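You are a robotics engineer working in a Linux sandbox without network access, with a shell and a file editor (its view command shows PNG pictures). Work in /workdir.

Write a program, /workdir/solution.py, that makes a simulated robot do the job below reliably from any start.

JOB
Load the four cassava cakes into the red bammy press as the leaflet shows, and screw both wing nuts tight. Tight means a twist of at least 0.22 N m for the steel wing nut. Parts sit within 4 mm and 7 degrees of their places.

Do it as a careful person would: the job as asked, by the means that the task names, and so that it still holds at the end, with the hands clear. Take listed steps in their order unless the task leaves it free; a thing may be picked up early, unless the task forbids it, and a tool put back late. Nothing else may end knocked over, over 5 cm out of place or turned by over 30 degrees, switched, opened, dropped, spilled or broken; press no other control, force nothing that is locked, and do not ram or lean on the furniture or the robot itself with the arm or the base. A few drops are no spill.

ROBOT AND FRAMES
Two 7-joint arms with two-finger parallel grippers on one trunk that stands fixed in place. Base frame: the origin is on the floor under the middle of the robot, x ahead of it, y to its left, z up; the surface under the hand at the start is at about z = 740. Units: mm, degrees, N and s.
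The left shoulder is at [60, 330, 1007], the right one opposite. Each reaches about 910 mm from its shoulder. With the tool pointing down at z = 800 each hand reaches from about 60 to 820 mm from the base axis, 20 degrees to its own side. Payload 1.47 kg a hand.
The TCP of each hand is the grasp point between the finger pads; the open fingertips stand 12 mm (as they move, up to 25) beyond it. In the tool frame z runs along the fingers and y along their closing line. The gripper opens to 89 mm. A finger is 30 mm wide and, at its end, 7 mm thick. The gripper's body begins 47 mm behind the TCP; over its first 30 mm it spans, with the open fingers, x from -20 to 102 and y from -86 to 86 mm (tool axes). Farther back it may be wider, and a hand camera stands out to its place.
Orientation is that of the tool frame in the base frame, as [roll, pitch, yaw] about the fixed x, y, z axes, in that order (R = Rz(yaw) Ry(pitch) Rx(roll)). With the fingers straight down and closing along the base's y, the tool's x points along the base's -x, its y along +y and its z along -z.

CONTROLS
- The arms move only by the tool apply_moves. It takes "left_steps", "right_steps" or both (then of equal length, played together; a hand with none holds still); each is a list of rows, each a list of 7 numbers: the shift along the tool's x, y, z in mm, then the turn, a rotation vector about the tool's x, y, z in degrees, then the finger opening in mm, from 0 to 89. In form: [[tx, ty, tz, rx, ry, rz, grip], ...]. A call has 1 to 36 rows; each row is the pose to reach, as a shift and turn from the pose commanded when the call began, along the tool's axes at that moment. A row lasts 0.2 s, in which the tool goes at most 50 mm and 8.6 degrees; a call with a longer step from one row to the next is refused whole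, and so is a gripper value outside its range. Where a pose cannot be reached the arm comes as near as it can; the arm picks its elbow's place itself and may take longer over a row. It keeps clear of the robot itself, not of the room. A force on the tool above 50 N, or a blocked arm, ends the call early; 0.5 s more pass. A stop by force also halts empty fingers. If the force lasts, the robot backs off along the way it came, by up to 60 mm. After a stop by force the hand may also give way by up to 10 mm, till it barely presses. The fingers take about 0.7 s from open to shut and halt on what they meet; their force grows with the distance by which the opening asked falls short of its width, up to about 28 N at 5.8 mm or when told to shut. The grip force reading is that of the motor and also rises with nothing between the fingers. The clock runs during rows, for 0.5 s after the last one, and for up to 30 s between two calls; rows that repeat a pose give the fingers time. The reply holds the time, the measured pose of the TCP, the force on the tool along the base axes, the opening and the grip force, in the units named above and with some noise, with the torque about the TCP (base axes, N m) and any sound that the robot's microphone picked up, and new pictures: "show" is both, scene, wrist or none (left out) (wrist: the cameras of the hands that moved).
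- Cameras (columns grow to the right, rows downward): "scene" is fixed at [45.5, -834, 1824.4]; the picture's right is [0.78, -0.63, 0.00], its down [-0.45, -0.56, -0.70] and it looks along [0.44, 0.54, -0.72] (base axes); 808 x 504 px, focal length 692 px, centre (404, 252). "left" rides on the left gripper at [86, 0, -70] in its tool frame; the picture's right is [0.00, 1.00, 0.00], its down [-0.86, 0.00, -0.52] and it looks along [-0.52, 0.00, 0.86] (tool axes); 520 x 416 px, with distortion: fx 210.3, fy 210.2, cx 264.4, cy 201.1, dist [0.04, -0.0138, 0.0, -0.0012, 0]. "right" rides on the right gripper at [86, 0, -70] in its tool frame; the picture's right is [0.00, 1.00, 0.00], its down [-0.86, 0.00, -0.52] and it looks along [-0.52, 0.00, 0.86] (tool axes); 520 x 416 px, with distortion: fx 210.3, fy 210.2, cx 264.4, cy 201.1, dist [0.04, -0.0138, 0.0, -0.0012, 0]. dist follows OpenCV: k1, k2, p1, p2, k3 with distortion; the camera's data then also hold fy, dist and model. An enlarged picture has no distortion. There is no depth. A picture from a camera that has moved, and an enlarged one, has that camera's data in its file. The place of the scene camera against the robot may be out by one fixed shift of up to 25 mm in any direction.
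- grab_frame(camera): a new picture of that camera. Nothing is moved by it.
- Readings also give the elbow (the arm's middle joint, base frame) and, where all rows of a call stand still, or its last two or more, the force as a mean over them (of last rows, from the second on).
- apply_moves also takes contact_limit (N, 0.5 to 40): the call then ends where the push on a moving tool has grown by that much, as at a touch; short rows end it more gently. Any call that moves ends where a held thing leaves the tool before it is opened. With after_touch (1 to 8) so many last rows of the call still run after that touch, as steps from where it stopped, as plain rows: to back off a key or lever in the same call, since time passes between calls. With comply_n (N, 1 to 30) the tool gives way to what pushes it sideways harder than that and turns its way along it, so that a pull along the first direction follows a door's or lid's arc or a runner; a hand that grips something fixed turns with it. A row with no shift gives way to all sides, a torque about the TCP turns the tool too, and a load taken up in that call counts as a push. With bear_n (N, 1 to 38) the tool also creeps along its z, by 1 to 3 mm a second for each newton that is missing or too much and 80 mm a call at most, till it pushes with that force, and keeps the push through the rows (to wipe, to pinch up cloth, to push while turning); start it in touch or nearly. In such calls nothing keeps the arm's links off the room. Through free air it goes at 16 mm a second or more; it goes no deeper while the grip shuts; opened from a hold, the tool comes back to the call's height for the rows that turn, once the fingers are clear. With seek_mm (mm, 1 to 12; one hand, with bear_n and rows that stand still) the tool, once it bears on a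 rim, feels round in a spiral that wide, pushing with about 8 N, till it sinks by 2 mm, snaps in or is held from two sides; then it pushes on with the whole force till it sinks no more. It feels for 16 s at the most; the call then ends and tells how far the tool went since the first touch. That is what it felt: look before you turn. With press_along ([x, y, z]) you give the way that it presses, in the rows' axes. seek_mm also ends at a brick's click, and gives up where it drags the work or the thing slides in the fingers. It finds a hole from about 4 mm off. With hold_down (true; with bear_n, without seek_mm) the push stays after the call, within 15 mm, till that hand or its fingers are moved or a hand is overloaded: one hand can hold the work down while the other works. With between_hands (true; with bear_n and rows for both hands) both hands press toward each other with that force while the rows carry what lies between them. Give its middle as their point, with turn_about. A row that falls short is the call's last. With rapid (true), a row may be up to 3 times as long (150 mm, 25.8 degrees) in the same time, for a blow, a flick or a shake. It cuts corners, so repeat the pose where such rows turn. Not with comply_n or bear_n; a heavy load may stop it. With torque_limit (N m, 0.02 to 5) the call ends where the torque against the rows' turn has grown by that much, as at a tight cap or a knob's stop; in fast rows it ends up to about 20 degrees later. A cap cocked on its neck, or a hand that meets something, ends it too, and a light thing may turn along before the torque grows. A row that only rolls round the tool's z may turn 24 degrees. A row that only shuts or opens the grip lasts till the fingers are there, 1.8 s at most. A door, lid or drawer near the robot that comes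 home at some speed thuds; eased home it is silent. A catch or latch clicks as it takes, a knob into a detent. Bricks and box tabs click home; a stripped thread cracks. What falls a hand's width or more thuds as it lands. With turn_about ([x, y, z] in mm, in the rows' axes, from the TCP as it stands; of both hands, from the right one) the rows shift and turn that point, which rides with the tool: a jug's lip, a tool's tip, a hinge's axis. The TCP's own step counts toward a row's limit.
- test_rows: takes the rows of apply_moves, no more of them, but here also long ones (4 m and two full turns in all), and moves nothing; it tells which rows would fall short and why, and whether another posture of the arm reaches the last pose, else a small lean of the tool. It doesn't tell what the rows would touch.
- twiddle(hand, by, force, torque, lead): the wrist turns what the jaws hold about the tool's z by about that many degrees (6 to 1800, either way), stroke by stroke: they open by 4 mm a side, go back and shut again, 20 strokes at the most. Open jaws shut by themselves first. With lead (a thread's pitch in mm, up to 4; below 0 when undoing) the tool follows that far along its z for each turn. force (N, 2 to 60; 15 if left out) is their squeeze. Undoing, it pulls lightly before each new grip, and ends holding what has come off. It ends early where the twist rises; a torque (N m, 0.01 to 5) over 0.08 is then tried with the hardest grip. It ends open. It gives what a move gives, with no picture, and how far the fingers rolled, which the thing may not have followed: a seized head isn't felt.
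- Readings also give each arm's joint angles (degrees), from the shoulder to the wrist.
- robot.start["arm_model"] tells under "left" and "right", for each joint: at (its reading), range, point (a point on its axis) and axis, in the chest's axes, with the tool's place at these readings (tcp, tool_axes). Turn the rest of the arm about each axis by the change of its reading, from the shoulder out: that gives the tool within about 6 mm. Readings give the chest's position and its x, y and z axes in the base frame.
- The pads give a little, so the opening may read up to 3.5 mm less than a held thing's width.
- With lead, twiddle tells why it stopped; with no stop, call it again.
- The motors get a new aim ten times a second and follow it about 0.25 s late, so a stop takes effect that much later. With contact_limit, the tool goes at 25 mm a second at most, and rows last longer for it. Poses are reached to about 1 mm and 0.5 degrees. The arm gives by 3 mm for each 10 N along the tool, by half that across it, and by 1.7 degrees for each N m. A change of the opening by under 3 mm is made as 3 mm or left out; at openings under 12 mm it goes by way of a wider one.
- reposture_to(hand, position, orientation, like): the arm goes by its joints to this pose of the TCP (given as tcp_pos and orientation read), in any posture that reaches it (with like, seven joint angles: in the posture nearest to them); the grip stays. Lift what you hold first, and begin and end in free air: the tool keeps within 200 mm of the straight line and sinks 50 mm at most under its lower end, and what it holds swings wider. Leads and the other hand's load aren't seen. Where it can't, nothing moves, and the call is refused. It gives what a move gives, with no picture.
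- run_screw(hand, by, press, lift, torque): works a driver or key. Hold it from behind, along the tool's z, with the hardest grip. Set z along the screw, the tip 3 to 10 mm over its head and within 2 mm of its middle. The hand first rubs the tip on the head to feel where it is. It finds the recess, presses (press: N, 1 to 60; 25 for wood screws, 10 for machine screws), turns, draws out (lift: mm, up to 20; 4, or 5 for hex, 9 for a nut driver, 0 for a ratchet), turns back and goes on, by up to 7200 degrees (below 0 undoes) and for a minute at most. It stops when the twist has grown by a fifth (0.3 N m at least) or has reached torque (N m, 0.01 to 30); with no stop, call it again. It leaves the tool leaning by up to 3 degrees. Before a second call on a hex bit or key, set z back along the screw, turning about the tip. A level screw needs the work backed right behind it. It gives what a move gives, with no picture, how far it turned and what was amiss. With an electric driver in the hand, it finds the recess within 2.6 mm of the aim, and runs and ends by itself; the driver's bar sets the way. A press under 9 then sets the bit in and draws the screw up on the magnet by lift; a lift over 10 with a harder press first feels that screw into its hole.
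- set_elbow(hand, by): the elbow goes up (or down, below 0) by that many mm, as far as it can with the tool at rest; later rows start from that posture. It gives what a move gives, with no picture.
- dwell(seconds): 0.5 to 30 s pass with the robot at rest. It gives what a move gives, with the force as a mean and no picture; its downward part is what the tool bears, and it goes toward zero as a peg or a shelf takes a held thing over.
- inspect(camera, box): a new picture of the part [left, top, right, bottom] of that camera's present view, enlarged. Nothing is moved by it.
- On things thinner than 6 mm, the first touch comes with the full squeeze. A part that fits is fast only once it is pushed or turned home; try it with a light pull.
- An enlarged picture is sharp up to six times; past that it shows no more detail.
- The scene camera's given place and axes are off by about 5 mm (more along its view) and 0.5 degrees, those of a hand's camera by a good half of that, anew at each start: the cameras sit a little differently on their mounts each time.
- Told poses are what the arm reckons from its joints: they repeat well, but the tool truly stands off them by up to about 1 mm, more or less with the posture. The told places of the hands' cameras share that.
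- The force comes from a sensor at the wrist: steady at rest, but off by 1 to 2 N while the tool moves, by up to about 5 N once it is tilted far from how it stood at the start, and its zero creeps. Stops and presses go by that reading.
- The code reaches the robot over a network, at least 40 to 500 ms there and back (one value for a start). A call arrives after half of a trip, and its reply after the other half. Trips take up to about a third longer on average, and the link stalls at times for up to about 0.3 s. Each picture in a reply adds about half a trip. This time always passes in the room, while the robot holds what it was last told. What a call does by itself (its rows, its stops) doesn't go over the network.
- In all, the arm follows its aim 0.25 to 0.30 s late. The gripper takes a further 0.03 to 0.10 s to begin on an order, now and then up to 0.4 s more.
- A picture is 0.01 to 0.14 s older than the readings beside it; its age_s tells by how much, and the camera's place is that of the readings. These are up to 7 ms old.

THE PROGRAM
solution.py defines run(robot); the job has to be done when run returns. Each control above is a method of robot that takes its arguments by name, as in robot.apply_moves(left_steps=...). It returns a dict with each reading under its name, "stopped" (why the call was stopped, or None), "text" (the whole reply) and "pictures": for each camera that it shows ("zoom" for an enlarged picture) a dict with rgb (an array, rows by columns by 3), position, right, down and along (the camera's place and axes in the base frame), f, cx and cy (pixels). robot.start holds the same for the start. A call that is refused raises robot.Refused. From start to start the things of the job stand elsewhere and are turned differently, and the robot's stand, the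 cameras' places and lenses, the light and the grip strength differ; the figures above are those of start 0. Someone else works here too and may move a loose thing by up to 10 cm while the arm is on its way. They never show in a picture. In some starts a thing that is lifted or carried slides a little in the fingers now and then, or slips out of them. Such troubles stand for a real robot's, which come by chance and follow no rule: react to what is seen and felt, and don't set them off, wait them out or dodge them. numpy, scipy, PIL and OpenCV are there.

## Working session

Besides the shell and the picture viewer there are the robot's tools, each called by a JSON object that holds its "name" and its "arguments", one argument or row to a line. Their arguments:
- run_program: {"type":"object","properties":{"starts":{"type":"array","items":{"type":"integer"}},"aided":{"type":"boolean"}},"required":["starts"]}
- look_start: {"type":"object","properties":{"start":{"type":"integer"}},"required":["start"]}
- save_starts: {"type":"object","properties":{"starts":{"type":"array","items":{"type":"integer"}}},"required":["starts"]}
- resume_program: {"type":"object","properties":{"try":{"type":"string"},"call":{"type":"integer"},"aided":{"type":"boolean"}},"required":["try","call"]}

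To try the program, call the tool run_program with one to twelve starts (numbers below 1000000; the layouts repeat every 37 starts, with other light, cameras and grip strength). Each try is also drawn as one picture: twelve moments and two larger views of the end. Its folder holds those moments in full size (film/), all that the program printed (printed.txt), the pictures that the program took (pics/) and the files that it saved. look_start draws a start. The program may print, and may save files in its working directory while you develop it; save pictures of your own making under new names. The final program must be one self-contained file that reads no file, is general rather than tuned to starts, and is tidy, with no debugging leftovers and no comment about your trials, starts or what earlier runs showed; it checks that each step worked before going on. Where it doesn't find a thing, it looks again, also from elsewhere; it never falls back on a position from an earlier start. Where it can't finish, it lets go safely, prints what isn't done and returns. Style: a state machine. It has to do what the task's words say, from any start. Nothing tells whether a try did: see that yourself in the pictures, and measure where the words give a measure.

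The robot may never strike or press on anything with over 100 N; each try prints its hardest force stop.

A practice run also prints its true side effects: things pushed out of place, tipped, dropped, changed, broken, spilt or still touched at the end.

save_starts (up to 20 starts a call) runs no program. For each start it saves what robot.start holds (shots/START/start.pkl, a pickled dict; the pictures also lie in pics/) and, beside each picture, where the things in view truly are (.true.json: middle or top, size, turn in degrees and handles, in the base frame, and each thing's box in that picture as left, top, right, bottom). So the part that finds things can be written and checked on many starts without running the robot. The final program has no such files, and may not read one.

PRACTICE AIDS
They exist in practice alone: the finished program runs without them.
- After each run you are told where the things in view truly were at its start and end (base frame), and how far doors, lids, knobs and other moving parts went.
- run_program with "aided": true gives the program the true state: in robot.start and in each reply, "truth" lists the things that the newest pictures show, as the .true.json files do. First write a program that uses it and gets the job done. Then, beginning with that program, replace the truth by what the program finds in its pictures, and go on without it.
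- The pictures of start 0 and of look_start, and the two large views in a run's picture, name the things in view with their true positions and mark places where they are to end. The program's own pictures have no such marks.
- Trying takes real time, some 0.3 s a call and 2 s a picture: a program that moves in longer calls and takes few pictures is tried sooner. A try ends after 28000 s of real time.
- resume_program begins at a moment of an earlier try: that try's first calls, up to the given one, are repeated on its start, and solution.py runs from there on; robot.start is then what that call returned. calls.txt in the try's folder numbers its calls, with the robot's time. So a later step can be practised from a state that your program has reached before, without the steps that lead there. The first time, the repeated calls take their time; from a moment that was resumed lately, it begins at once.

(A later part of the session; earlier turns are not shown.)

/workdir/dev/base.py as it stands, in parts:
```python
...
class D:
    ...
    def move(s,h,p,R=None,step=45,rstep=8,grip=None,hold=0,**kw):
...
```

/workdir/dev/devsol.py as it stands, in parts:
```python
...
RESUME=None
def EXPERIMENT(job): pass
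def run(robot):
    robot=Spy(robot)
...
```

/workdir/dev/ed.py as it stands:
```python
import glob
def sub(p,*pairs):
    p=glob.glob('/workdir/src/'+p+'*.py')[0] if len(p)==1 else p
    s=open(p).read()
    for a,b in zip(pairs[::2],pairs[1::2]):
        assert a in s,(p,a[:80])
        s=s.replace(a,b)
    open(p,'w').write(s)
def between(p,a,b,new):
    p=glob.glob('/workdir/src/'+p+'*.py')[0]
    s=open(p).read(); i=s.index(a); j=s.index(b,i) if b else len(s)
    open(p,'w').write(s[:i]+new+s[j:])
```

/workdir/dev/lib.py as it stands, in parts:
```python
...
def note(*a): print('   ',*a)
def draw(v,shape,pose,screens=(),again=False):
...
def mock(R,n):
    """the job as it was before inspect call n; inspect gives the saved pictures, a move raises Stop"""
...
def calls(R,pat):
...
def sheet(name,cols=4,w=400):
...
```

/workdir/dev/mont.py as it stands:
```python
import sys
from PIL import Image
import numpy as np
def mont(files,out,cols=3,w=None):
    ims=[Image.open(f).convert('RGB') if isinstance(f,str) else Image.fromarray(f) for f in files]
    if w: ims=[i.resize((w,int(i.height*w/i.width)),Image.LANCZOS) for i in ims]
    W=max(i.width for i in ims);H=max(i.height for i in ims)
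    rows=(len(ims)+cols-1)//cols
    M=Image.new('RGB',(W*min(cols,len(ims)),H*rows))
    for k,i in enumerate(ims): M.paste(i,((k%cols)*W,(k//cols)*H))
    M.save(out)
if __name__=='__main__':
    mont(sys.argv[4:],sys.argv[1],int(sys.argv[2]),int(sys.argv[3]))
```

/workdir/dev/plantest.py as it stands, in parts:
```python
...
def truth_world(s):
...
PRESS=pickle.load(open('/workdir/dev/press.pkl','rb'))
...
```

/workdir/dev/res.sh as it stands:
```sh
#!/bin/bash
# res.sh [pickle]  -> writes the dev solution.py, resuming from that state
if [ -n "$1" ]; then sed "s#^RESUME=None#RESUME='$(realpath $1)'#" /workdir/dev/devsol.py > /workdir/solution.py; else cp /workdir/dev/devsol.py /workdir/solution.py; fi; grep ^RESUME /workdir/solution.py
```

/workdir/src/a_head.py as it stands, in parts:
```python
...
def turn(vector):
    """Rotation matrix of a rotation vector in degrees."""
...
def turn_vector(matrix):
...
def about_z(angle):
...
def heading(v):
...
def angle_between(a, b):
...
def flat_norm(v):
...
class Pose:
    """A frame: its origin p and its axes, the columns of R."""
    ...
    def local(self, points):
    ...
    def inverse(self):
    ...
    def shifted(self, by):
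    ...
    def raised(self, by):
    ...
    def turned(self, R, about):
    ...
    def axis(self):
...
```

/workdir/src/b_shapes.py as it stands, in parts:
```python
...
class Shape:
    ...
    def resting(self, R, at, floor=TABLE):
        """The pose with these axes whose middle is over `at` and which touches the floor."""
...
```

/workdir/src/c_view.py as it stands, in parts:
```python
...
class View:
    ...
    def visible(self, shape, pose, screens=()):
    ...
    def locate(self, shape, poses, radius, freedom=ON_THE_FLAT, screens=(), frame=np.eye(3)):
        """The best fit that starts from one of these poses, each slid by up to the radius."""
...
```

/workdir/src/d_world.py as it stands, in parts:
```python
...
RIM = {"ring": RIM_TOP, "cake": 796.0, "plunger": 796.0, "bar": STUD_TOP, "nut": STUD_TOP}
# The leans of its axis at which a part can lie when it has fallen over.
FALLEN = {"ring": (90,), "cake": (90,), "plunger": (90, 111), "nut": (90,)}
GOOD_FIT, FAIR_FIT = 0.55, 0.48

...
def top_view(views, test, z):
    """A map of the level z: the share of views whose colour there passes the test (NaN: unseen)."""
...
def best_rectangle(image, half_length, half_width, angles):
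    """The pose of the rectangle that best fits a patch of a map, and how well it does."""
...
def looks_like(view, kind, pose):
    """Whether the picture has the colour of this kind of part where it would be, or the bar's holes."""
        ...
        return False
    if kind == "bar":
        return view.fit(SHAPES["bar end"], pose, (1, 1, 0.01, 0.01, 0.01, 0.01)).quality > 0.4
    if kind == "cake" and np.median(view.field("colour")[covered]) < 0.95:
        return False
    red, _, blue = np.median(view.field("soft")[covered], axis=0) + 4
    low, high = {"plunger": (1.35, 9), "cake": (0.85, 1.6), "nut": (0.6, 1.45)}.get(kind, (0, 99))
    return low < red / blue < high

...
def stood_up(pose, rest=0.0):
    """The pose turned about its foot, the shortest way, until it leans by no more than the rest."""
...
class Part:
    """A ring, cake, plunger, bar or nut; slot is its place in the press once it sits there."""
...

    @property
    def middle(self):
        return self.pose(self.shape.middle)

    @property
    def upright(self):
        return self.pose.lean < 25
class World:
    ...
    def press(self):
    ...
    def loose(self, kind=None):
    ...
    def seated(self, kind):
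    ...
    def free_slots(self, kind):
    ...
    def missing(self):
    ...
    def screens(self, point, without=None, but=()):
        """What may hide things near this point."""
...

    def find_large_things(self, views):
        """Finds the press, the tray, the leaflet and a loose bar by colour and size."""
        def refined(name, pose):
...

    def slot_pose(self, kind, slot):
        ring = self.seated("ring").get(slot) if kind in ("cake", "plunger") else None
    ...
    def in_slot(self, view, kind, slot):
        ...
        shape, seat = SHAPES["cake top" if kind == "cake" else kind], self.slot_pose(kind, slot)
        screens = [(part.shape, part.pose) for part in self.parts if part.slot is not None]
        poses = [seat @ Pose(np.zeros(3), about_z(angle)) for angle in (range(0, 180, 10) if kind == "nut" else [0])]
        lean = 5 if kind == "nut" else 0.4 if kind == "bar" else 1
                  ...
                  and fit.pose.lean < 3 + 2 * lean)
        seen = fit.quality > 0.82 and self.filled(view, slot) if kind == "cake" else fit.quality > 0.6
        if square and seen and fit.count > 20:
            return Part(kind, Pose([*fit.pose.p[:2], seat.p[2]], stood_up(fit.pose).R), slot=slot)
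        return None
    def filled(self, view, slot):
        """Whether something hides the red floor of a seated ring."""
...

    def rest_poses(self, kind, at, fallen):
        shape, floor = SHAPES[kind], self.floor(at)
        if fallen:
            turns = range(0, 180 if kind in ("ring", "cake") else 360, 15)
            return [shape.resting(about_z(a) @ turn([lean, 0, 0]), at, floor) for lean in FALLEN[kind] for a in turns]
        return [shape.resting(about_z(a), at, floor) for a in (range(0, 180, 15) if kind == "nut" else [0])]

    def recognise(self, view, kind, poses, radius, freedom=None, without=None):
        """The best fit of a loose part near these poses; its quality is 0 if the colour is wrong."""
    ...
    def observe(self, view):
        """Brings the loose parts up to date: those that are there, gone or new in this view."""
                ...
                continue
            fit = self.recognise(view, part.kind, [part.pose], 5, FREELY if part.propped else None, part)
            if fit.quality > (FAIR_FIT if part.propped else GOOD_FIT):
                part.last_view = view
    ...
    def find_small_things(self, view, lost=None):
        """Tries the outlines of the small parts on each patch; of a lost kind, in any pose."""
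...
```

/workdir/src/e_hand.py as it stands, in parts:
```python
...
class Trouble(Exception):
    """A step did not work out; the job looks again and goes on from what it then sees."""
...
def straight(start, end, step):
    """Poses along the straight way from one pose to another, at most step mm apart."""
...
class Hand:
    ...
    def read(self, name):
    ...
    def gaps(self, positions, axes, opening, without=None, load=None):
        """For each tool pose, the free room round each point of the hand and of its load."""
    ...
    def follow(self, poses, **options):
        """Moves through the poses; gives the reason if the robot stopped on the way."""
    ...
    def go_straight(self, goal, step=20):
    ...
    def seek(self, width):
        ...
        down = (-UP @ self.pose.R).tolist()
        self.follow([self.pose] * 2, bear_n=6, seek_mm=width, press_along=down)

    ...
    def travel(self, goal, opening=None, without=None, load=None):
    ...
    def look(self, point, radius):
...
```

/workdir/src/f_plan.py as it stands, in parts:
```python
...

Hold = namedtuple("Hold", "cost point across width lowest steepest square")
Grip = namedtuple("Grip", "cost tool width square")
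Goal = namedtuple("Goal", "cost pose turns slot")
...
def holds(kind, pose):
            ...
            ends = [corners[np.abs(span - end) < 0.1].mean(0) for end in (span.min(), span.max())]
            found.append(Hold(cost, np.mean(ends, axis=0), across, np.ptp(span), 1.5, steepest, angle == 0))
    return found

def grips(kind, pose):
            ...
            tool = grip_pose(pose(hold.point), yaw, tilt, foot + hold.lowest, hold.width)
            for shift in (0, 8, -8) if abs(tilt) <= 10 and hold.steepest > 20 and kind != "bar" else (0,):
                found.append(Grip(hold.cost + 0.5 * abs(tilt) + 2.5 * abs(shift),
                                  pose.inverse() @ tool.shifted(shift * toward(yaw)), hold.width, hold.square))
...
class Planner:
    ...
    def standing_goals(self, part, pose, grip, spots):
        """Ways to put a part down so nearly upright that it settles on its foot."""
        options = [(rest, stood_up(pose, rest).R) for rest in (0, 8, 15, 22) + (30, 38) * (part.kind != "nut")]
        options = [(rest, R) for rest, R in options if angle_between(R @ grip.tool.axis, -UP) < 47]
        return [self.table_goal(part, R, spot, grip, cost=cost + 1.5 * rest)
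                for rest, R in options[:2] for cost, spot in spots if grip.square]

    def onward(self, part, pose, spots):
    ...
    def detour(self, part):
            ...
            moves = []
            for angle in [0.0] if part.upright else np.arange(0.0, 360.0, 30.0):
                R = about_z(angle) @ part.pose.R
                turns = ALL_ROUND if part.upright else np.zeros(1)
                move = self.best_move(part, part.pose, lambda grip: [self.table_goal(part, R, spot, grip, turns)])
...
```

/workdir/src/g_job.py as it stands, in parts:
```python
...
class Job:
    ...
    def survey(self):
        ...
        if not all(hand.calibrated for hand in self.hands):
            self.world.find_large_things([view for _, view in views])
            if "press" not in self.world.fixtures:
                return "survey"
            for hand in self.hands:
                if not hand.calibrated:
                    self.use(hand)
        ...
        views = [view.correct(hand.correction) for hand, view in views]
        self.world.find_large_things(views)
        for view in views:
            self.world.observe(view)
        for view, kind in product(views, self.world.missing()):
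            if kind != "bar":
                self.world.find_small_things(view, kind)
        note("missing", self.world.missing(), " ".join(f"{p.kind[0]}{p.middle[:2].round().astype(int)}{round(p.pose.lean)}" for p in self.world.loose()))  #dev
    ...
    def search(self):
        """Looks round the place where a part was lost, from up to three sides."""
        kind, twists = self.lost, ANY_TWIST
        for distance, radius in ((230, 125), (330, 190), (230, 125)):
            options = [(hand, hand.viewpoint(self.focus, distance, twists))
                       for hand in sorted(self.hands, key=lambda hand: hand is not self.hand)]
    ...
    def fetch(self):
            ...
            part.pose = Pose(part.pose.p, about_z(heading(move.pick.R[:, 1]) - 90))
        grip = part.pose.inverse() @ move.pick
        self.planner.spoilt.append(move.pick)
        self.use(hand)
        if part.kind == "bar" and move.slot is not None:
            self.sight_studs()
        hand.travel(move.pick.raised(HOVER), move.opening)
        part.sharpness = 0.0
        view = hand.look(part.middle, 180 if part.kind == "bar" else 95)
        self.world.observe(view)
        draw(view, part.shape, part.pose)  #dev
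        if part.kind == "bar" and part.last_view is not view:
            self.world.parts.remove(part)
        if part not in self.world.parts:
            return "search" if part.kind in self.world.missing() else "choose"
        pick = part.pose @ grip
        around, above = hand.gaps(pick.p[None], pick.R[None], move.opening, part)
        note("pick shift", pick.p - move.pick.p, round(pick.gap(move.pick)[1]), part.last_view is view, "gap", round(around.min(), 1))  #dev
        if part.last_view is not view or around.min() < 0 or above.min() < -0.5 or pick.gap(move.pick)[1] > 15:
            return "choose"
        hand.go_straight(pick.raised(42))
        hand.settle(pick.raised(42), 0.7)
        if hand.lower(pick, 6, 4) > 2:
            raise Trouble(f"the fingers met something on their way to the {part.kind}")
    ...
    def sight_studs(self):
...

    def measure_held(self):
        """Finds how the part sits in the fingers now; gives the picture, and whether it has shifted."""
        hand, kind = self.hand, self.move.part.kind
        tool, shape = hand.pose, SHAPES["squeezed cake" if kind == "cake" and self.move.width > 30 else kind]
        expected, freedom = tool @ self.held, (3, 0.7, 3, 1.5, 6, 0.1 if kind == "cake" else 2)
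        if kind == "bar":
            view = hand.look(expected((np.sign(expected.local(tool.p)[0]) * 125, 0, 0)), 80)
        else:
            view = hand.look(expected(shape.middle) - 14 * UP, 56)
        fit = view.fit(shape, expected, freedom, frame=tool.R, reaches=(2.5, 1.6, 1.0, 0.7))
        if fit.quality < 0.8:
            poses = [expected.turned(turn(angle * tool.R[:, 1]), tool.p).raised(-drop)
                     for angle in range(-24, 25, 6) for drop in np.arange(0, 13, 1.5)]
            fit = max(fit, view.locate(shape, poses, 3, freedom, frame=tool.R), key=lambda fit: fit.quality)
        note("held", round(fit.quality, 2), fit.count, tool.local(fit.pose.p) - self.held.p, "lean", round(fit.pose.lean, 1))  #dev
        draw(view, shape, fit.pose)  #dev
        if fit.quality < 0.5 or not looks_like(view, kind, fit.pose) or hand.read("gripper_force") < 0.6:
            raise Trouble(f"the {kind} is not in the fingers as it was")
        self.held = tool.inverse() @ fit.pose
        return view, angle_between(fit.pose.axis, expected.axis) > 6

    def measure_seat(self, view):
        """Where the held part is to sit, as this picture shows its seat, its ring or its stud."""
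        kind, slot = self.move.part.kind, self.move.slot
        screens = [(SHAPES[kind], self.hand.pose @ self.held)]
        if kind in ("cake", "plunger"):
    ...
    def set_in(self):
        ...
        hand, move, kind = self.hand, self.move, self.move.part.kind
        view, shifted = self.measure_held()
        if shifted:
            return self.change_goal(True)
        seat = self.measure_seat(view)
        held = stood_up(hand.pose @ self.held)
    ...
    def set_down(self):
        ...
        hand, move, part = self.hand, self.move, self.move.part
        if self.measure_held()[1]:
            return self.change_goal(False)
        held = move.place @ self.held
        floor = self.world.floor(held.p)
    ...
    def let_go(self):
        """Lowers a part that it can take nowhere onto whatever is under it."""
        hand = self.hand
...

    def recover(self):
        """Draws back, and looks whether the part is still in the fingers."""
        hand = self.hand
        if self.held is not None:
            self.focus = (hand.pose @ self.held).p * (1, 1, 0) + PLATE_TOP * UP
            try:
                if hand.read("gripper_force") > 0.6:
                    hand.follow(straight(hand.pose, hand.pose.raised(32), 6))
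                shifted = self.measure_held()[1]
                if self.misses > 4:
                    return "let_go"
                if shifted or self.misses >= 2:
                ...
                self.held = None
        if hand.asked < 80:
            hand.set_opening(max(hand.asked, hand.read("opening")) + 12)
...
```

```bash
cd /workdir; python - <<'E'
import sys; sys.path.insert(0,'dev')
from ed import *
sub('d','''# The leans of its axis at which a part can lie when it has fallen over.
FALLEN = {"ring": (90,), "cake": (90,), "plunger": (90, 111), "nut": (90,)}
''','''# How a part can lie when it has fallen over: the lean of its axis, and its roll about that axis.
FALLEN = {"ring": ((90, 0),), "cake": ((90, 0),), "plunger": ((90, 0), (111, 0)),
          "nut": ((90, 0), (90, 19), (90, -19), (122, 0))}
''',
'''    def rest_poses(self, kind, at, fallen):
        shape, floor = SHAPES[kind], self.floor(at)
        if fallen:
            turns = range(0, 180 if kind in ("ring", "cake") else 360, 15)
            return [shape.resting(about_z(a) @ turn([lean, 0, 0]), at, floor) for lean in FALLEN[kind] for a in turns]
''','''    def rest_poses(self, kind, at, fallen, turns=None):
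        shape, floor = SHAPES[kind], self.floor(at)
        if fallen:
            turns = turns or range(0, 180 if kind in ("ring", "cake") else 360, 15)
            return [shape.resting(about_z(a) @ turn([lean, 0, 0]) @ about_z(roll), at, floor)
                    for lean, roll in FALLEN[kind] for a in turns]
''',
'''            fit = self.recognise(view, part.kind, [part.pose], 5, FREELY if part.propped else None, part)
''','''            poses = [part.pose]
            if not part.upright and not part.propped:
                poses += self.rest_poses(part.kind, part.middle, True, [heading(part.pose.axis) + 90])
            fit = self.recognise(view, part.kind, poses, 5, FREELY if part.propped else None, part)
''',
'''        screens = [(part.shape, part.pose) for part in self.parts if part.slot is not None]
        poses = [seat''','''        screens = [(part.shape, part.pose) for part in self.parts if part.slot is not None and part.kind != kind]
        poses = [seat''',
'''        seen = fit.quality > 0.82 and self.filled(view, slot) if kind == "cake" else fit.quality > 0.6
        if square and seen and fit.count > 20:
''','''        needed = {"cake": 0.82, "bar": FAIR_FIT}.get(kind, 0.6)
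        if square and fit.quality > needed and fit.count > 20 and (kind != "cake" or self.filled(view, slot)):
''')
between('d','    def find_large_things(','    def slot_pose(','''    def refined(self, views, name, pose):
        """The pose of a large thing by its edges, in the view that shows most of them."""
        fits = [view.locate(SHAPES[name], [pose], 6, screens=self.screens(pose.p, but=[SHAPES[name]]))
                for view in views if len(view.visible(SHAPES[name], pose)[0]) > 30]
        fits = [fit for fit in fits if fit.quality > GOOD_FIT and fit.pose.gap(pose)[0] < 10]
        return max(fits, key=lambda fit: fit.quality * fit.count).pose if fits else pose

    def find_fixtures(self, views):
        """Finds the press, the tray and the leaflet by colour and size."""
        if "press" not in self.fixtures:
            red = top_view(views, lambda r, g, b: r > 1.5 * np.maximum(g, b), PLATE_TOP - 2)
            pose, score = best_rectangle(red, *PLATE_HALF, np.arange(0, 180, 4.0))
            if score < 0.5:
                return
            self.fixtures["press"] = self.refined(views, "press", pose)

        blue = top_view(views, lambda r, g, b: b > 1.5 * r, TRAY_TOP - 3) * self.table()
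        pose, score = best_rectangle(blue, TRAY_HALF, TRAY_HALF, np.arange(0, 90, 4.0))
        if score > 0.4:
            self.fixtures["tray"] = self.refined(views, "tray", pose)

        white = top_view(views, lambda r, g, b: np.minimum(r, b) > 1.3, TABLE) * self.table()
        pose, score = best_rectangle(white, LEAFLET_WIDTH / 2, 7, np.arange(-150, -30, 4.0))
        if score > 0.3:
            self.fixtures["leaflet"] = self.refined(views, "leaflet", pose @ Pose([0, -7, 0]))

    def find_bar(self, views):
        """Finds the bar, while it is loose, by colour and size."""
        if self.seated("bar"):
            return
        self.parts = [part for part in self.parts if part.kind != "bar"]
        brown = top_view(views, lambda r, g, b: r > 1.12 * g, TABLE + 15) * self.table()
        brown[(np.abs(self.press.local(MAP)[..., :2]) < np.add(PLATE_HALF, 6)).all(-1)] = 0
        pose, score = best_rectangle(brown, 172, 18, np.arange(0, 180, 4.0))
        if score > 0.5:
            self.parts.append(Part("bar", self.refined(views, "bar", pose)))

    def table(self):
        return flat_norm(MAP - self.press.p) < 640

''')
sub('g','''            self.world.find_large_things([view for _, view in views])
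''','''            self.world.find_fixtures([view for _, view in views])
''','''        self.world.find_large_things(views)
''','''        self.world.find_fixtures(views)
        self.world.find_bar(views)
''','''            if "press" not in self.world.fixtures:
                return "survey"
''','''            if "press" not in self.world.fixtures:
                return "survey"
            self.world.find_bar([view for _, view in views])
''','''        kind, twists = self.lost, ANY_TWIST
        for distance, radius in ((230, 125), (330, 190), (230, 125)):
''','''        kind, twists = self.lost, ANY_TWIST
        for distance, radius in ((400, 330),) * 2 if kind == "bar" else ((230, 125), (330, 190), (230, 125)):
''','''            self.world.observe(view)
            if kind != "bar":
                self.world.find_small_things(view, kind)
''','''            if kind == "bar":
                self.world.find_bar([view])
            self.world.observe(view)
            if kind != "bar":
                self.world.find_small_things(view, kind)
''')
between('g','        grip = part.pose.inverse() @ move.pick\n','        hand.go_straight(pick.raised(42))','''        self.planner.spoilt.append(move.pick)
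        self.use(hand)
        if part.kind == "bar" and move.slot is not None:
            self.sight_studs()
        hand.travel(move.pick.raised(HOVER), move.opening)
        before, part.sharpness = part.pose, 0.0
        view = hand.look(part.middle, 180 if part.kind == "bar" else 95)
        self.world.observe(view)
        draw(view, part.shape, part.pose)  #dev
        if part.last_view is not view:
            note("pick shift [0 0 0] False")  #dev
            self.world.parts = [other for other in self.world.parts if other is not part]
            return "search" if part.kind in self.world.missing() else "choose"
        change = turn_vector(part.pose.R @ before.R.T)
        pick = move.pick.turned(about_z(change[2]), self.focus).shifted(part.middle - self.focus)
        pick = pick.raised(np.clip(move.pick.p[2] - pick.p[2], -2, 2))
        around, above = hand.gaps(pick.p[None], pick.R[None], move.opening, part)
        note("pick shift", pick.p - move.pick.p, change.round(), "gap", round(around.min(), 1))  #dev
        if around.min() < 0 or above.min() < -0.5 or flat_norm(change) > 9 or abs(change[2]) > 15:
            return "choose"
''')
between('g','    def measure_held(','    def measure_seat(','''    def measure_held(self):
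        """Finds how the part sits in the fingers; gives the picture (None if unclear) and whether it has shifted."""
        hand, kind = self.hand, self.move.part.kind
        if not hand.gripping:
            raise Trouble(f"the {kind} has left the fingers")
        tool, shape = hand.pose, SHAPES["squeezed cake" if kind == "cake" and self.move.width > 30 else kind]
        expected, freedom = tool @ self.held, (3, 0.7, 3, 1.5, 6, 0.1 if kind == "cake" else 2)
        if kind == "bar":
            view = hand.look(expected((np.sign(expected.local(tool.p)[0]) * 125, 0, 0)), 80)
        else:
            view = hand.look(expected(shape.middle) - 14 * UP, 56)
        fit = view.fit(shape, expected, freedom, frame=tool.R, reaches=(2.5, 1.6, 1.0, 0.7))
        if fit.quality < 0.8:
            rolls = (-20, -10, 0, 10, 20) if kind == "nut" else (0,)
            poses = [(expected @ Pose(np.zeros(3), about_z(roll))).turned(turn(pitch * tool.R[:, 1]), tool.p).raised(-drop)
                     for roll, pitch, drop in product(rolls, range(-24, 25, 6), np.arange(-3, 13, 1.5))]
            fit = max(fit, view.locate(shape, poses, 3, freedom, frame=tool.R), key=lambda fit: fit.quality)
        note("held", round(fit.quality, 2), fit.count, tool.local(fit.pose.p) - self.held.p, "lean", round(fit.pose.lean, 1))  #dev
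        draw(view, shape, fit.pose)  #dev
        if fit.quality < FAIR_FIT or not looks_like(view, kind, fit.pose):
            return None, False
        self.held = tool.inverse() @ fit.pose
        return view, angle_between(fit.pose.axis, expected.axis) > 6

''')
sub('g','''        if shifted:
            return self.change_goal(True)
        seat''','''        if shifted or view is None:
            return self.change_goal(shifted)
        seat''','''        if self.measure_held()[1]:
            return self.change_goal(False)
        held = move.place''','''        view, shifted = self.measure_held()
        if shifted or view is None:
            return self.change_goal(False) if shifted else "let_go"
        held = move.place''',
'''        """Lowers a part that it can take nowhere onto whatever is under it."""''','''        """Lowers a part that it cannot see, or can take nowhere, onto whatever is under it."""''')
between('g','    def recover(','        if hand.asked < 80:','''    def recover(self):
        """Draws back; tries again with a part that is still in the fingers, or else looks for it."""
        hand = self.hand
        if self.held is not None and hand.gripping:
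            hand.follow(straight(hand.pose, hand.pose.raised(np.clip(940 - hand.pose.p[2], 1, 32)), 6))
            if self.misses > 4:
                return "let_go"
            return self.change_goal(False) if self.misses >= 2 else "carry"
        if self.held is not None:
            self.focus, self.held = (hand.pose @ self.held).p * (1, 1, 0) + PLATE_TOP * UP, None
''')
sub('e','''    # Reach
''','''    @property
    def gripping(self):
        return self.read("gripper_force") > 0.6

    # Reach
''','''        self.follow([self.pose] * 2, bear_n=6,''','''        self.follow([self.pose] * 2, bear_n=4.5,''')
sub('f','''            found.append(Hold(cost, np.mean(ends, axis=0), across, np.ptp(span), 1.5, steepest, angle == 0))
''','''            low = pose(ends)[:, 2].min() - pose(SHAPES["nut"].corners)[:, 2].min() < 7
            found.append(Hold(cost, np.mean(ends, axis=0), across, np.ptp(span), 1.0 if low else 1.5,
                              min(steepest, 10 if low else 45), angle == 0))
''','''            for shift in (0, 8, -8) if abs(tilt) <= 10 and hold.steepest > 20 and kind != "bar" else (0,):
''','''            for shift in (0, 8, -8) if abs(tilt) <= 10 and hold.square and kind != "bar" else (0,):
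''','''        options = [(rest, stood_up(pose, rest).R) for rest in (0, 8, 15, 22) + (30, 38) * (part.kind != "nut")]
        options = [(rest, R) for rest, R in options if angle_between(R @ grip.tool.axis, -UP) < 47]
        return [self.table_goal(part, R, spot, grip, cost=cost + 1.5 * rest)
                for rest, R in options[:2] for cost, spot in spots if grip.square]
''','''        options = [(rest, stood_up(pose, rest).R) for rest in (0, 8, 15, 22, 28) + (36,) * (part.kind != "nut")]
        options = [(rest, R) for rest, R in options
                   if angle_between(R @ grip.tool.axis, -UP) < (59 if R[2] @ grip.tool.R[:, 0] > 0 else 47)]
        return [self.table_goal(part, R, spot, grip, cost=cost + 0.8 * rest)
                for rest, R in options[:3] for cost, spot in spots if grip.square]
''','''            for angle in [0.0] if part.upright else np.arange(0.0, 360.0, 30.0):
                R = about_z(angle) @ part.pose.R
''','''            level = stood_up(part.pose, 90 if part.kind == "nut" else 180).R
            for angle in [0.0] if part.upright else np.arange(0.0, 360.0, 30.0):
                R = about_z(angle) @ level
''')
E
cat dev/plantest.py | head -60
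```

```text
exec(open('/workdir/dev/sets.py').read())
def truth_world(s):
    th={}
    for c in ('scene','left','right'):
        for t in json.load(open(f'/workdir/shots/{s}/pics/000_{c}.true.json'))['things']: th[t['name']+str(t['centre'])]=t
    st=pickle.load(open(f'/workdir/shots/{s}/start.pkl','rb')); w=World()
    px,py=PRESS[s]; w.fixtures['press']=Pose([px,py,740],about_z(90.)); w.fixtures['leaflet']=Pose([px+203,py,740],about_z(-90.))
    for t in th.values():
        k=KIND.get(t['name']); c=np.array(t['centre'])
        if k=='tray': w.fixtures['tray']=Pose([c[0],c[1],740],about_z(t['yaw']))
        elif k and k!='leaflet':
            R=about_z(t['yaw'] if k in('nut','bar') else 0.)@turn([t['tilt'],0,0])
            w.parts.append(Part(k,SHAPES[k].resting(R,c,t['foot_top_z'][0])))
    return w,st
def scene_press(s):
    st=pickle.load(open(f'/workdir/shots/{s}/start.pkl','rb')); v=View(st['pictures']['scene'])
    red=top_view([v],lambda r,g,b:r>1.7*np.maximum(g,b),758)
    p,sc=best_rectangle(red,*PLATE_HALF,[90.]); p=p.p
    return min([592,662],key=lambda a:abs(a-p[0])),min([-71,-141,-212,-283],key=lambda a:abs(a-p[1]))
import os
if not os.path.exists('/workdir/dev/press.pkl'): pickle.dump({s:scene_press(s) for s in range(20)},open('/workdir/dev/press.pkl','wb'))
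PRESS=pickle.load(open('/workdir/dev/press.pkl','rb'))
def tilt_of(p): return np.degrees(np.arctan2(p.axis@toward(heading(p.R[:,1])-90),-p.axis[2]))
def put(h,pose):
    h.readings[h.name+'_tcp_pos']=pose.p; h.readings[h.name+'_orientation']=Rotation.from_matrix(pose.R).as_euler('xyz',degrees=True)
    h.readings[h.name+'_joint angles']=[0]*6+[h.twist_of(pose.p,pose.R)-180]
def simulate(w,st):
    rd=dict(st); hands=[Hand(None,n,rd,w) for n in('right','left')]; pl=Planner(w,hands); out=[]; tmax=0
    for h in hands: put(h,h.parking)
    for kind in COUNT:
        n=0
        while len(w.seated(kind))<COUNT[kind] and w.loose(kind):
            t=time.time(); m=pl.plan(kind); tmax=max(tmax,time.time()-t); n+=1
            if m is None or n>9: out.append(f'STUCK {kind}'); break
            p=m.part; g=p.pose.inverse()@m.pick; h=m.hand; tag=''
            for o in hands:
                if o is not h: put(o,o.parking)
            try:
                h.way(h.pose,m.pick.raised(HOVER),m.opening,None,None); put(h,m.pick); w.parts.remove(p)
                up=RIM[kind]+22-(m.place@g.inverse()).p[2] if m.slot is not None else 50
                wy=h.way(m.pick,m.place.raised(up),m.width,None,g.local(skin(p.shape.solids,12))); tag=f'^{max(q.p[2] for q in wy)-m.pick.p[2]:.0f}'
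            except Trouble as e: tag='!NOWAY'
            if p not in w.parts: w.parts.append(p)
            put(h,m.place.raised(HOVER)); new=m.place@g.inverse()
            if m.slot is not None: p.slot=m.slot; p.pose=Pose([*new.p[:2],FOOT[kind] if kind!='nut' else 840],new.R)
            else: p.pose=p.shape.resting(stood_up(new).R if new.lean<30 else new.R,new(p.shape.middle))
            out.append(f"{p.kind[0]}{h.name[0].upper()}{'>'+str(m.slot) if m.slot is not None else '>T'}({tilt_of(m.pick):.0f}{'' if abs(tilt_of(m.pick)-tilt_of(m.place))<1 else '/%.0f'%tilt_of(m.place)}){m.cost:.0f}{tag}")
    return ' '.join(out)+f' tmax {tmax:.1f}'
if __name__=='__main__':
    for s in (map(int,sys.argv[1:]) if sys.argv[1:] else range(20)):
        print(s,PRESS[s],simulate(*truth_world(s)),flush=True)
```

```bash
cd /workdir; python - <<'E'
import sys; sys.path.insert(0,'dev')
from ed import *
sub('f','''Hold = namedtuple("Hold", "cost point across width lowest steepest square")
''','''Hold = namedtuple("Hold", "cost point across width lowest steepest square tilt_cost", defaults=[0.5])
''','''            found.append(Hold(cost, np.mean(ends, axis=0), across, np.ptp(span), 1.0 if low else 1.5,
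                              min(steepest, 10 if low else 45), angle == 0))
''','''            found.append(Hold(cost, np.mean(ends, axis=0), across, np.ptp(span), 1.0 if low else 1.5,
                              steepest, angle == 0, 3.0 if low else 0.9))
''','hold.cost + 0.5 * abs(tilt)','hold.cost + hold.tilt_cost * abs(tilt)')
E
time python dev/plantest.py | sed -E 's/ [rcpb][LR]>[0-3][^ ]*//g'
```

```text
0 (592, -71) nR>0(0)6^132 nL>1(-10)7^132 tmax 0.4
1 (662, -141) nR>0(0)31^132 nL>T(-20)108^60 nL>T(10/-58)41^60 nL>1(-0)9^131 tmax 1.2
2 (592, -141) nR>1(0)2^132 nL>T(10/-58)46^60 nR>0(-20)11^131 tmax 0.3
3 (592, -71) nR>0(0)11^132 nL>T(-20/42)63^60 nL>1(0)0^131 tmax 0.4
4 (662, -212) nR>1(0)9^132 nL>T(10/-58)44^60 nR>0(-0)14^131 tmax 0.5
5 (662, -141) nR>1(-10)7^132 nL>T(10/-58)40^60 nR>0(-20)19^131 tmax 0.4
6 (592, -212) nR>0(-10)6^132 nR>T(10/-58)38^60 nL>1(-0)1^131 tmax 0.3
7 (592, -212) nR>1(0)1^132 nL>T(10/-58)41^60 nR>0(0)5^131 tmax 0.3
8 (662, -141) nR>1(-10)7^132 nL>T(20/-55)60^144 nR>0(0)5^131 tmax 0.4
9 (592, -71) nL>T(10/-58)40^60 nL>1(0)4^131 nR>T(0)40^60 nR>T(10/-58)39^60 nR>0(0)4^131 tmax 0.5
10 (662, -212) nR>0(-10)7^132 nL>T(10/-58)42^72 nR>1(0)9^131 tmax 0.2
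11 (592, -141) nR>0(0)10^132 nL>T(0)77^60 nL>T(10/-58)34^60 nR>1(0)1^131 tmax 1.1
12 (592, -212) nR>1(0)9^132 nL>T(-10)48^60 nL>T(10/-58)37^60 nR>0(-0)1^144 tmax 0.6
13 (662, -141) nR>1(-10)7^132 nL>T(-45)78^60 nL>T(10/-58)36^60 nR>0(10)32^131 tmax 0.8
14 (592, -212) nL>T(20)58^60 nR>T(0)32^60 nL>T(10/-58)39^60 nR>0(0)2^131 nR>T(10/-58)38^60 nR>1(-0)4^131 tmax 0.5
15 (592, -283) rL>T(20)27^60 nR>1(0)2^132 nR>T(10/-58)90^120 nR>0(-0)4^131 tmax 0.3
16 (662, -141) nL>1(-20)12^132 nR>T(10/-58)54^72 nR>0(-0)4^131 tmax 0.4
17 (592, -141) nL>T(10/-58)44^60 nR>0(0)2^131 nR>T(10/-58)41^60 nR>1(0)4^131 tmax 0.3
18 (592, -212) nR>0(0)2^132 nL>T(10/-58)36^60 nR>1(0)2^131 tmax 0.3
19 (592, -71) STUCK bar nL>T(10/-58)46^60 nL>1(0)4^131 nR>T(10/-58)81^60 nR>0(-0)4^131 tmax 0.4
real	1m38.919s
user	1m36.971s
sys	0m2.056s
```

```bash
cd /workdir; python dev/plantest.py 19; cat > tmp_a.py <<'E'
import sys; sys.argv=['x']; __name__='m'
exec(open('dev/plantest.py').read())
for s in range(20):
    w,st=truth_world(s)
    print(s,PRESS[s],[(p.middle[:2].round().tolist(),round(heading(p.pose.R[:,0])%180)) for p in w.loose('bar')],'nuts',[(p.middle[:2].round().tolist(),round(p.pose.lean)) for p in w.loose('nut')],w.missing())
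E
python tmp_a.py
```

```text
19 (592, -71) rL>3(0)13^132 rL>2(0)13^72 rR>0(0)13^72 rL>1(-30)28^132 cR>0(0)16^120 cR>2(0)16^74 cR>3(0)16^74 cR>1(0)16^74 pR>1(-10)21^78 pR>0(10)18^78 pR>2(10)23^78 pL>3(-10)19^78 STUCK bar nL>T(10/-58)46^60 nL>1(0)4^131 nR>T(10/-58)81^60 nR>0(-0)4^131 tmax 0.5
0 (592, -71) [([467.0, -141.0], 89)] nuts [([728.0, 122.0], 0), ([708.0, -256.0], 0)] []
1 (662, -141) [([487.0, -240.0], 83)] nuts [([750.0, 64.0], 90), ([725.0, -348.0], 0)] []
2 (592, -141) [([429.0, -227.0], 86)] nuts [([759.0, 192.0], 90), ([674.0, -346.0], 0)] []
3 (592, -71) [([473.0, 5.0], 108)] nuts [([826.0, 305.0], 90), ([737.0, -274.0], 0)] []
4 (662, -212) [([482.0, -95.0], 92)] nuts [([539.0, 183.0], 90), ([752.0, -376.0], 0)] []
5 (662, -141) [([531.0, -95.0], 92)] nuts [([616.0, 166.0], 90), ([767.0, -341.0], 0)] []
6 (592, -212) [([467.0, -306.0], 111)] nuts [([486.0, -147.0], 90), ([717.0, -405.0], 0)] []
7 (592, -212) [([385.0, -256.0], 95)] nuts [([510.0, 136.0], 90), ([704.0, -451.0], 0)] []
8 (662, -141) [([486.0, -99.0], 127)] nuts [([778.0, 58.0], 90), ([786.0, -329.0], 0)] []
9 (592, -71) [([441.0, -100.0], 74)] nuts [([683.0, 210.0], 90), ([749.0, -318.0], 90)] []
10 (662, -212) [([484.0, -138.0], 123)] nuts [([628.0, 148.0], 90), ([778.0, -400.0], 0)] []
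11 (592, -141) [([388.0, -177.0], 121)] nuts [([514.0, -105.0], 90), ([740.0, -351.0], 0)] []
12 (592, -212) [([465.0, -233.0], 80)] nuts [([717.0, -4.0], 90), ([718.0, -396.0], 0)] []
13 (662, -141) [([532.0, -153.0], 91)] nuts [([854.0, 146.0], 90), ([779.0, -326.0], 0)] []
14 (592, -212) [([439.0, -228.0], 65)] nuts [([768.0, 100.0], 90), ([495.0, -471.0], 90)] []
15 (592, -283) [([447.0, -274.0], 84)] nuts [([659.0, -163.0], 90), ([683.0, -467.0], 0)] []
16 (662, -141) [([451.0, -42.0], 79)] nuts [([776.0, 64.0], 0), ([778.0, -409.0], 90)] []
17 (592, -141) [([412.0, -185.0], 64)] nuts [([507.0, 264.0], 90), ([685.0, -329.0], 90)] []
18 (592, -212) [([406.0, -250.0], 93)] nuts [([489.0, -67.0], 90), ([734.0, -418.0], 0)] []
19 (592, -71) [([528.0, -106.0], 90)] nuts [([762.0, 174.0], 90), ([723.0, -251.0], 90)] []
```

```bash
cd /workdir; ls shots/19/pics; python - <<'E'
from PIL import Image
a=Image.open('shots/19/pics/000_scene.png').convert('RGB'); b=Image.open('shots/19/pics/000_right.png').convert('RGB')
im=Image.new('RGB',(a.width+b.width,a.height)); im.paste(a,(0,0)); im.paste(b,(a.width,0)); im.save('view/a.png')
E
```

```text
000_left.json
000_left.png
000_left.true.json
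000_right.json
000_right.png
000_right.true.json
000_scene.json
000_scene.png
000_scene.true.json
```

View /workdir/view/a.png

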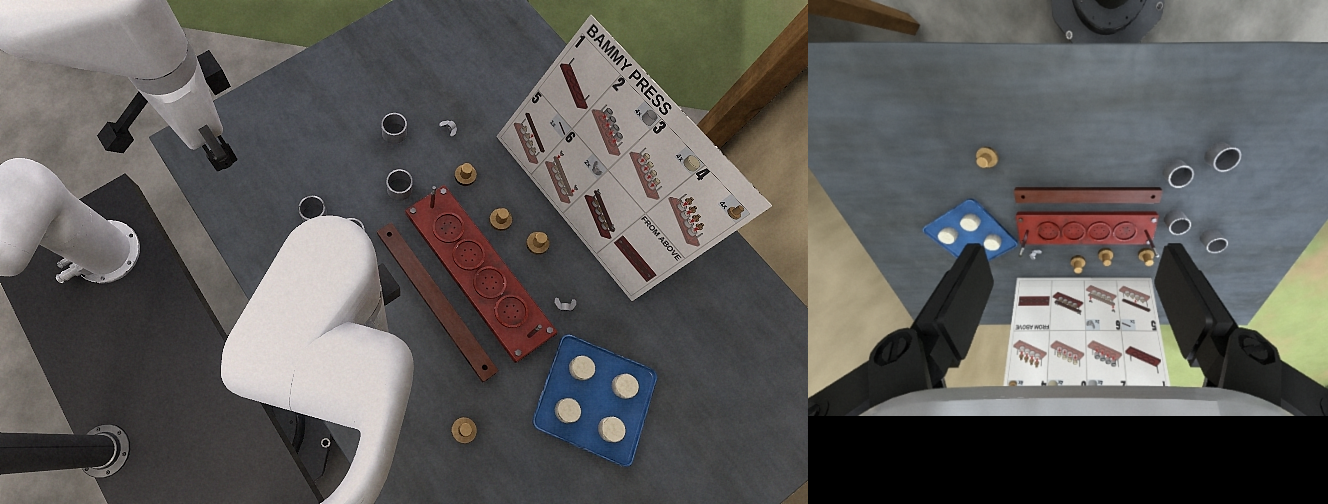

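```bash
cd /workdir
python - <<'E'
s=open('dev/devsol.py').read()
s=s.replace("def EXPERIMENT(job): pass\n","""ONLY=None
if ONLY:
    Job.next_kind=lambda self: next((k for k in ONLY.split(',') if self.world.free_slots(k)),None)
    Job.screw=lambda self: None
    Job.finish=lambda self: print('left',[k for k in ONLY.split(',') if self.world.free_slots(k)])
""")
open('dev/devsol.py','w').write(s)
open('dev/res.sh','w').write('''#!/bin/bash
# res.sh [pickle] [kinds] -> writes the dev solution.py, resuming from that state / only those kinds
cp /workdir/dev/devsol.py /workdir/solution.py
[ -n "$1" ] && sed -i "s#^RESUME=None#RESUME='$(realpath $1)'#" /workdir/solution.py
[ -n "$2" ] && sed -i "s#^ONLY=None#ONLY='$2'#" /workdir/solution.py
grep -E '^(RESUME|ONLY)' /workdir/solution.py
''')
E
dev/res.sh "" nut
```

```text
RESUME=None
ONLY='nut'
```

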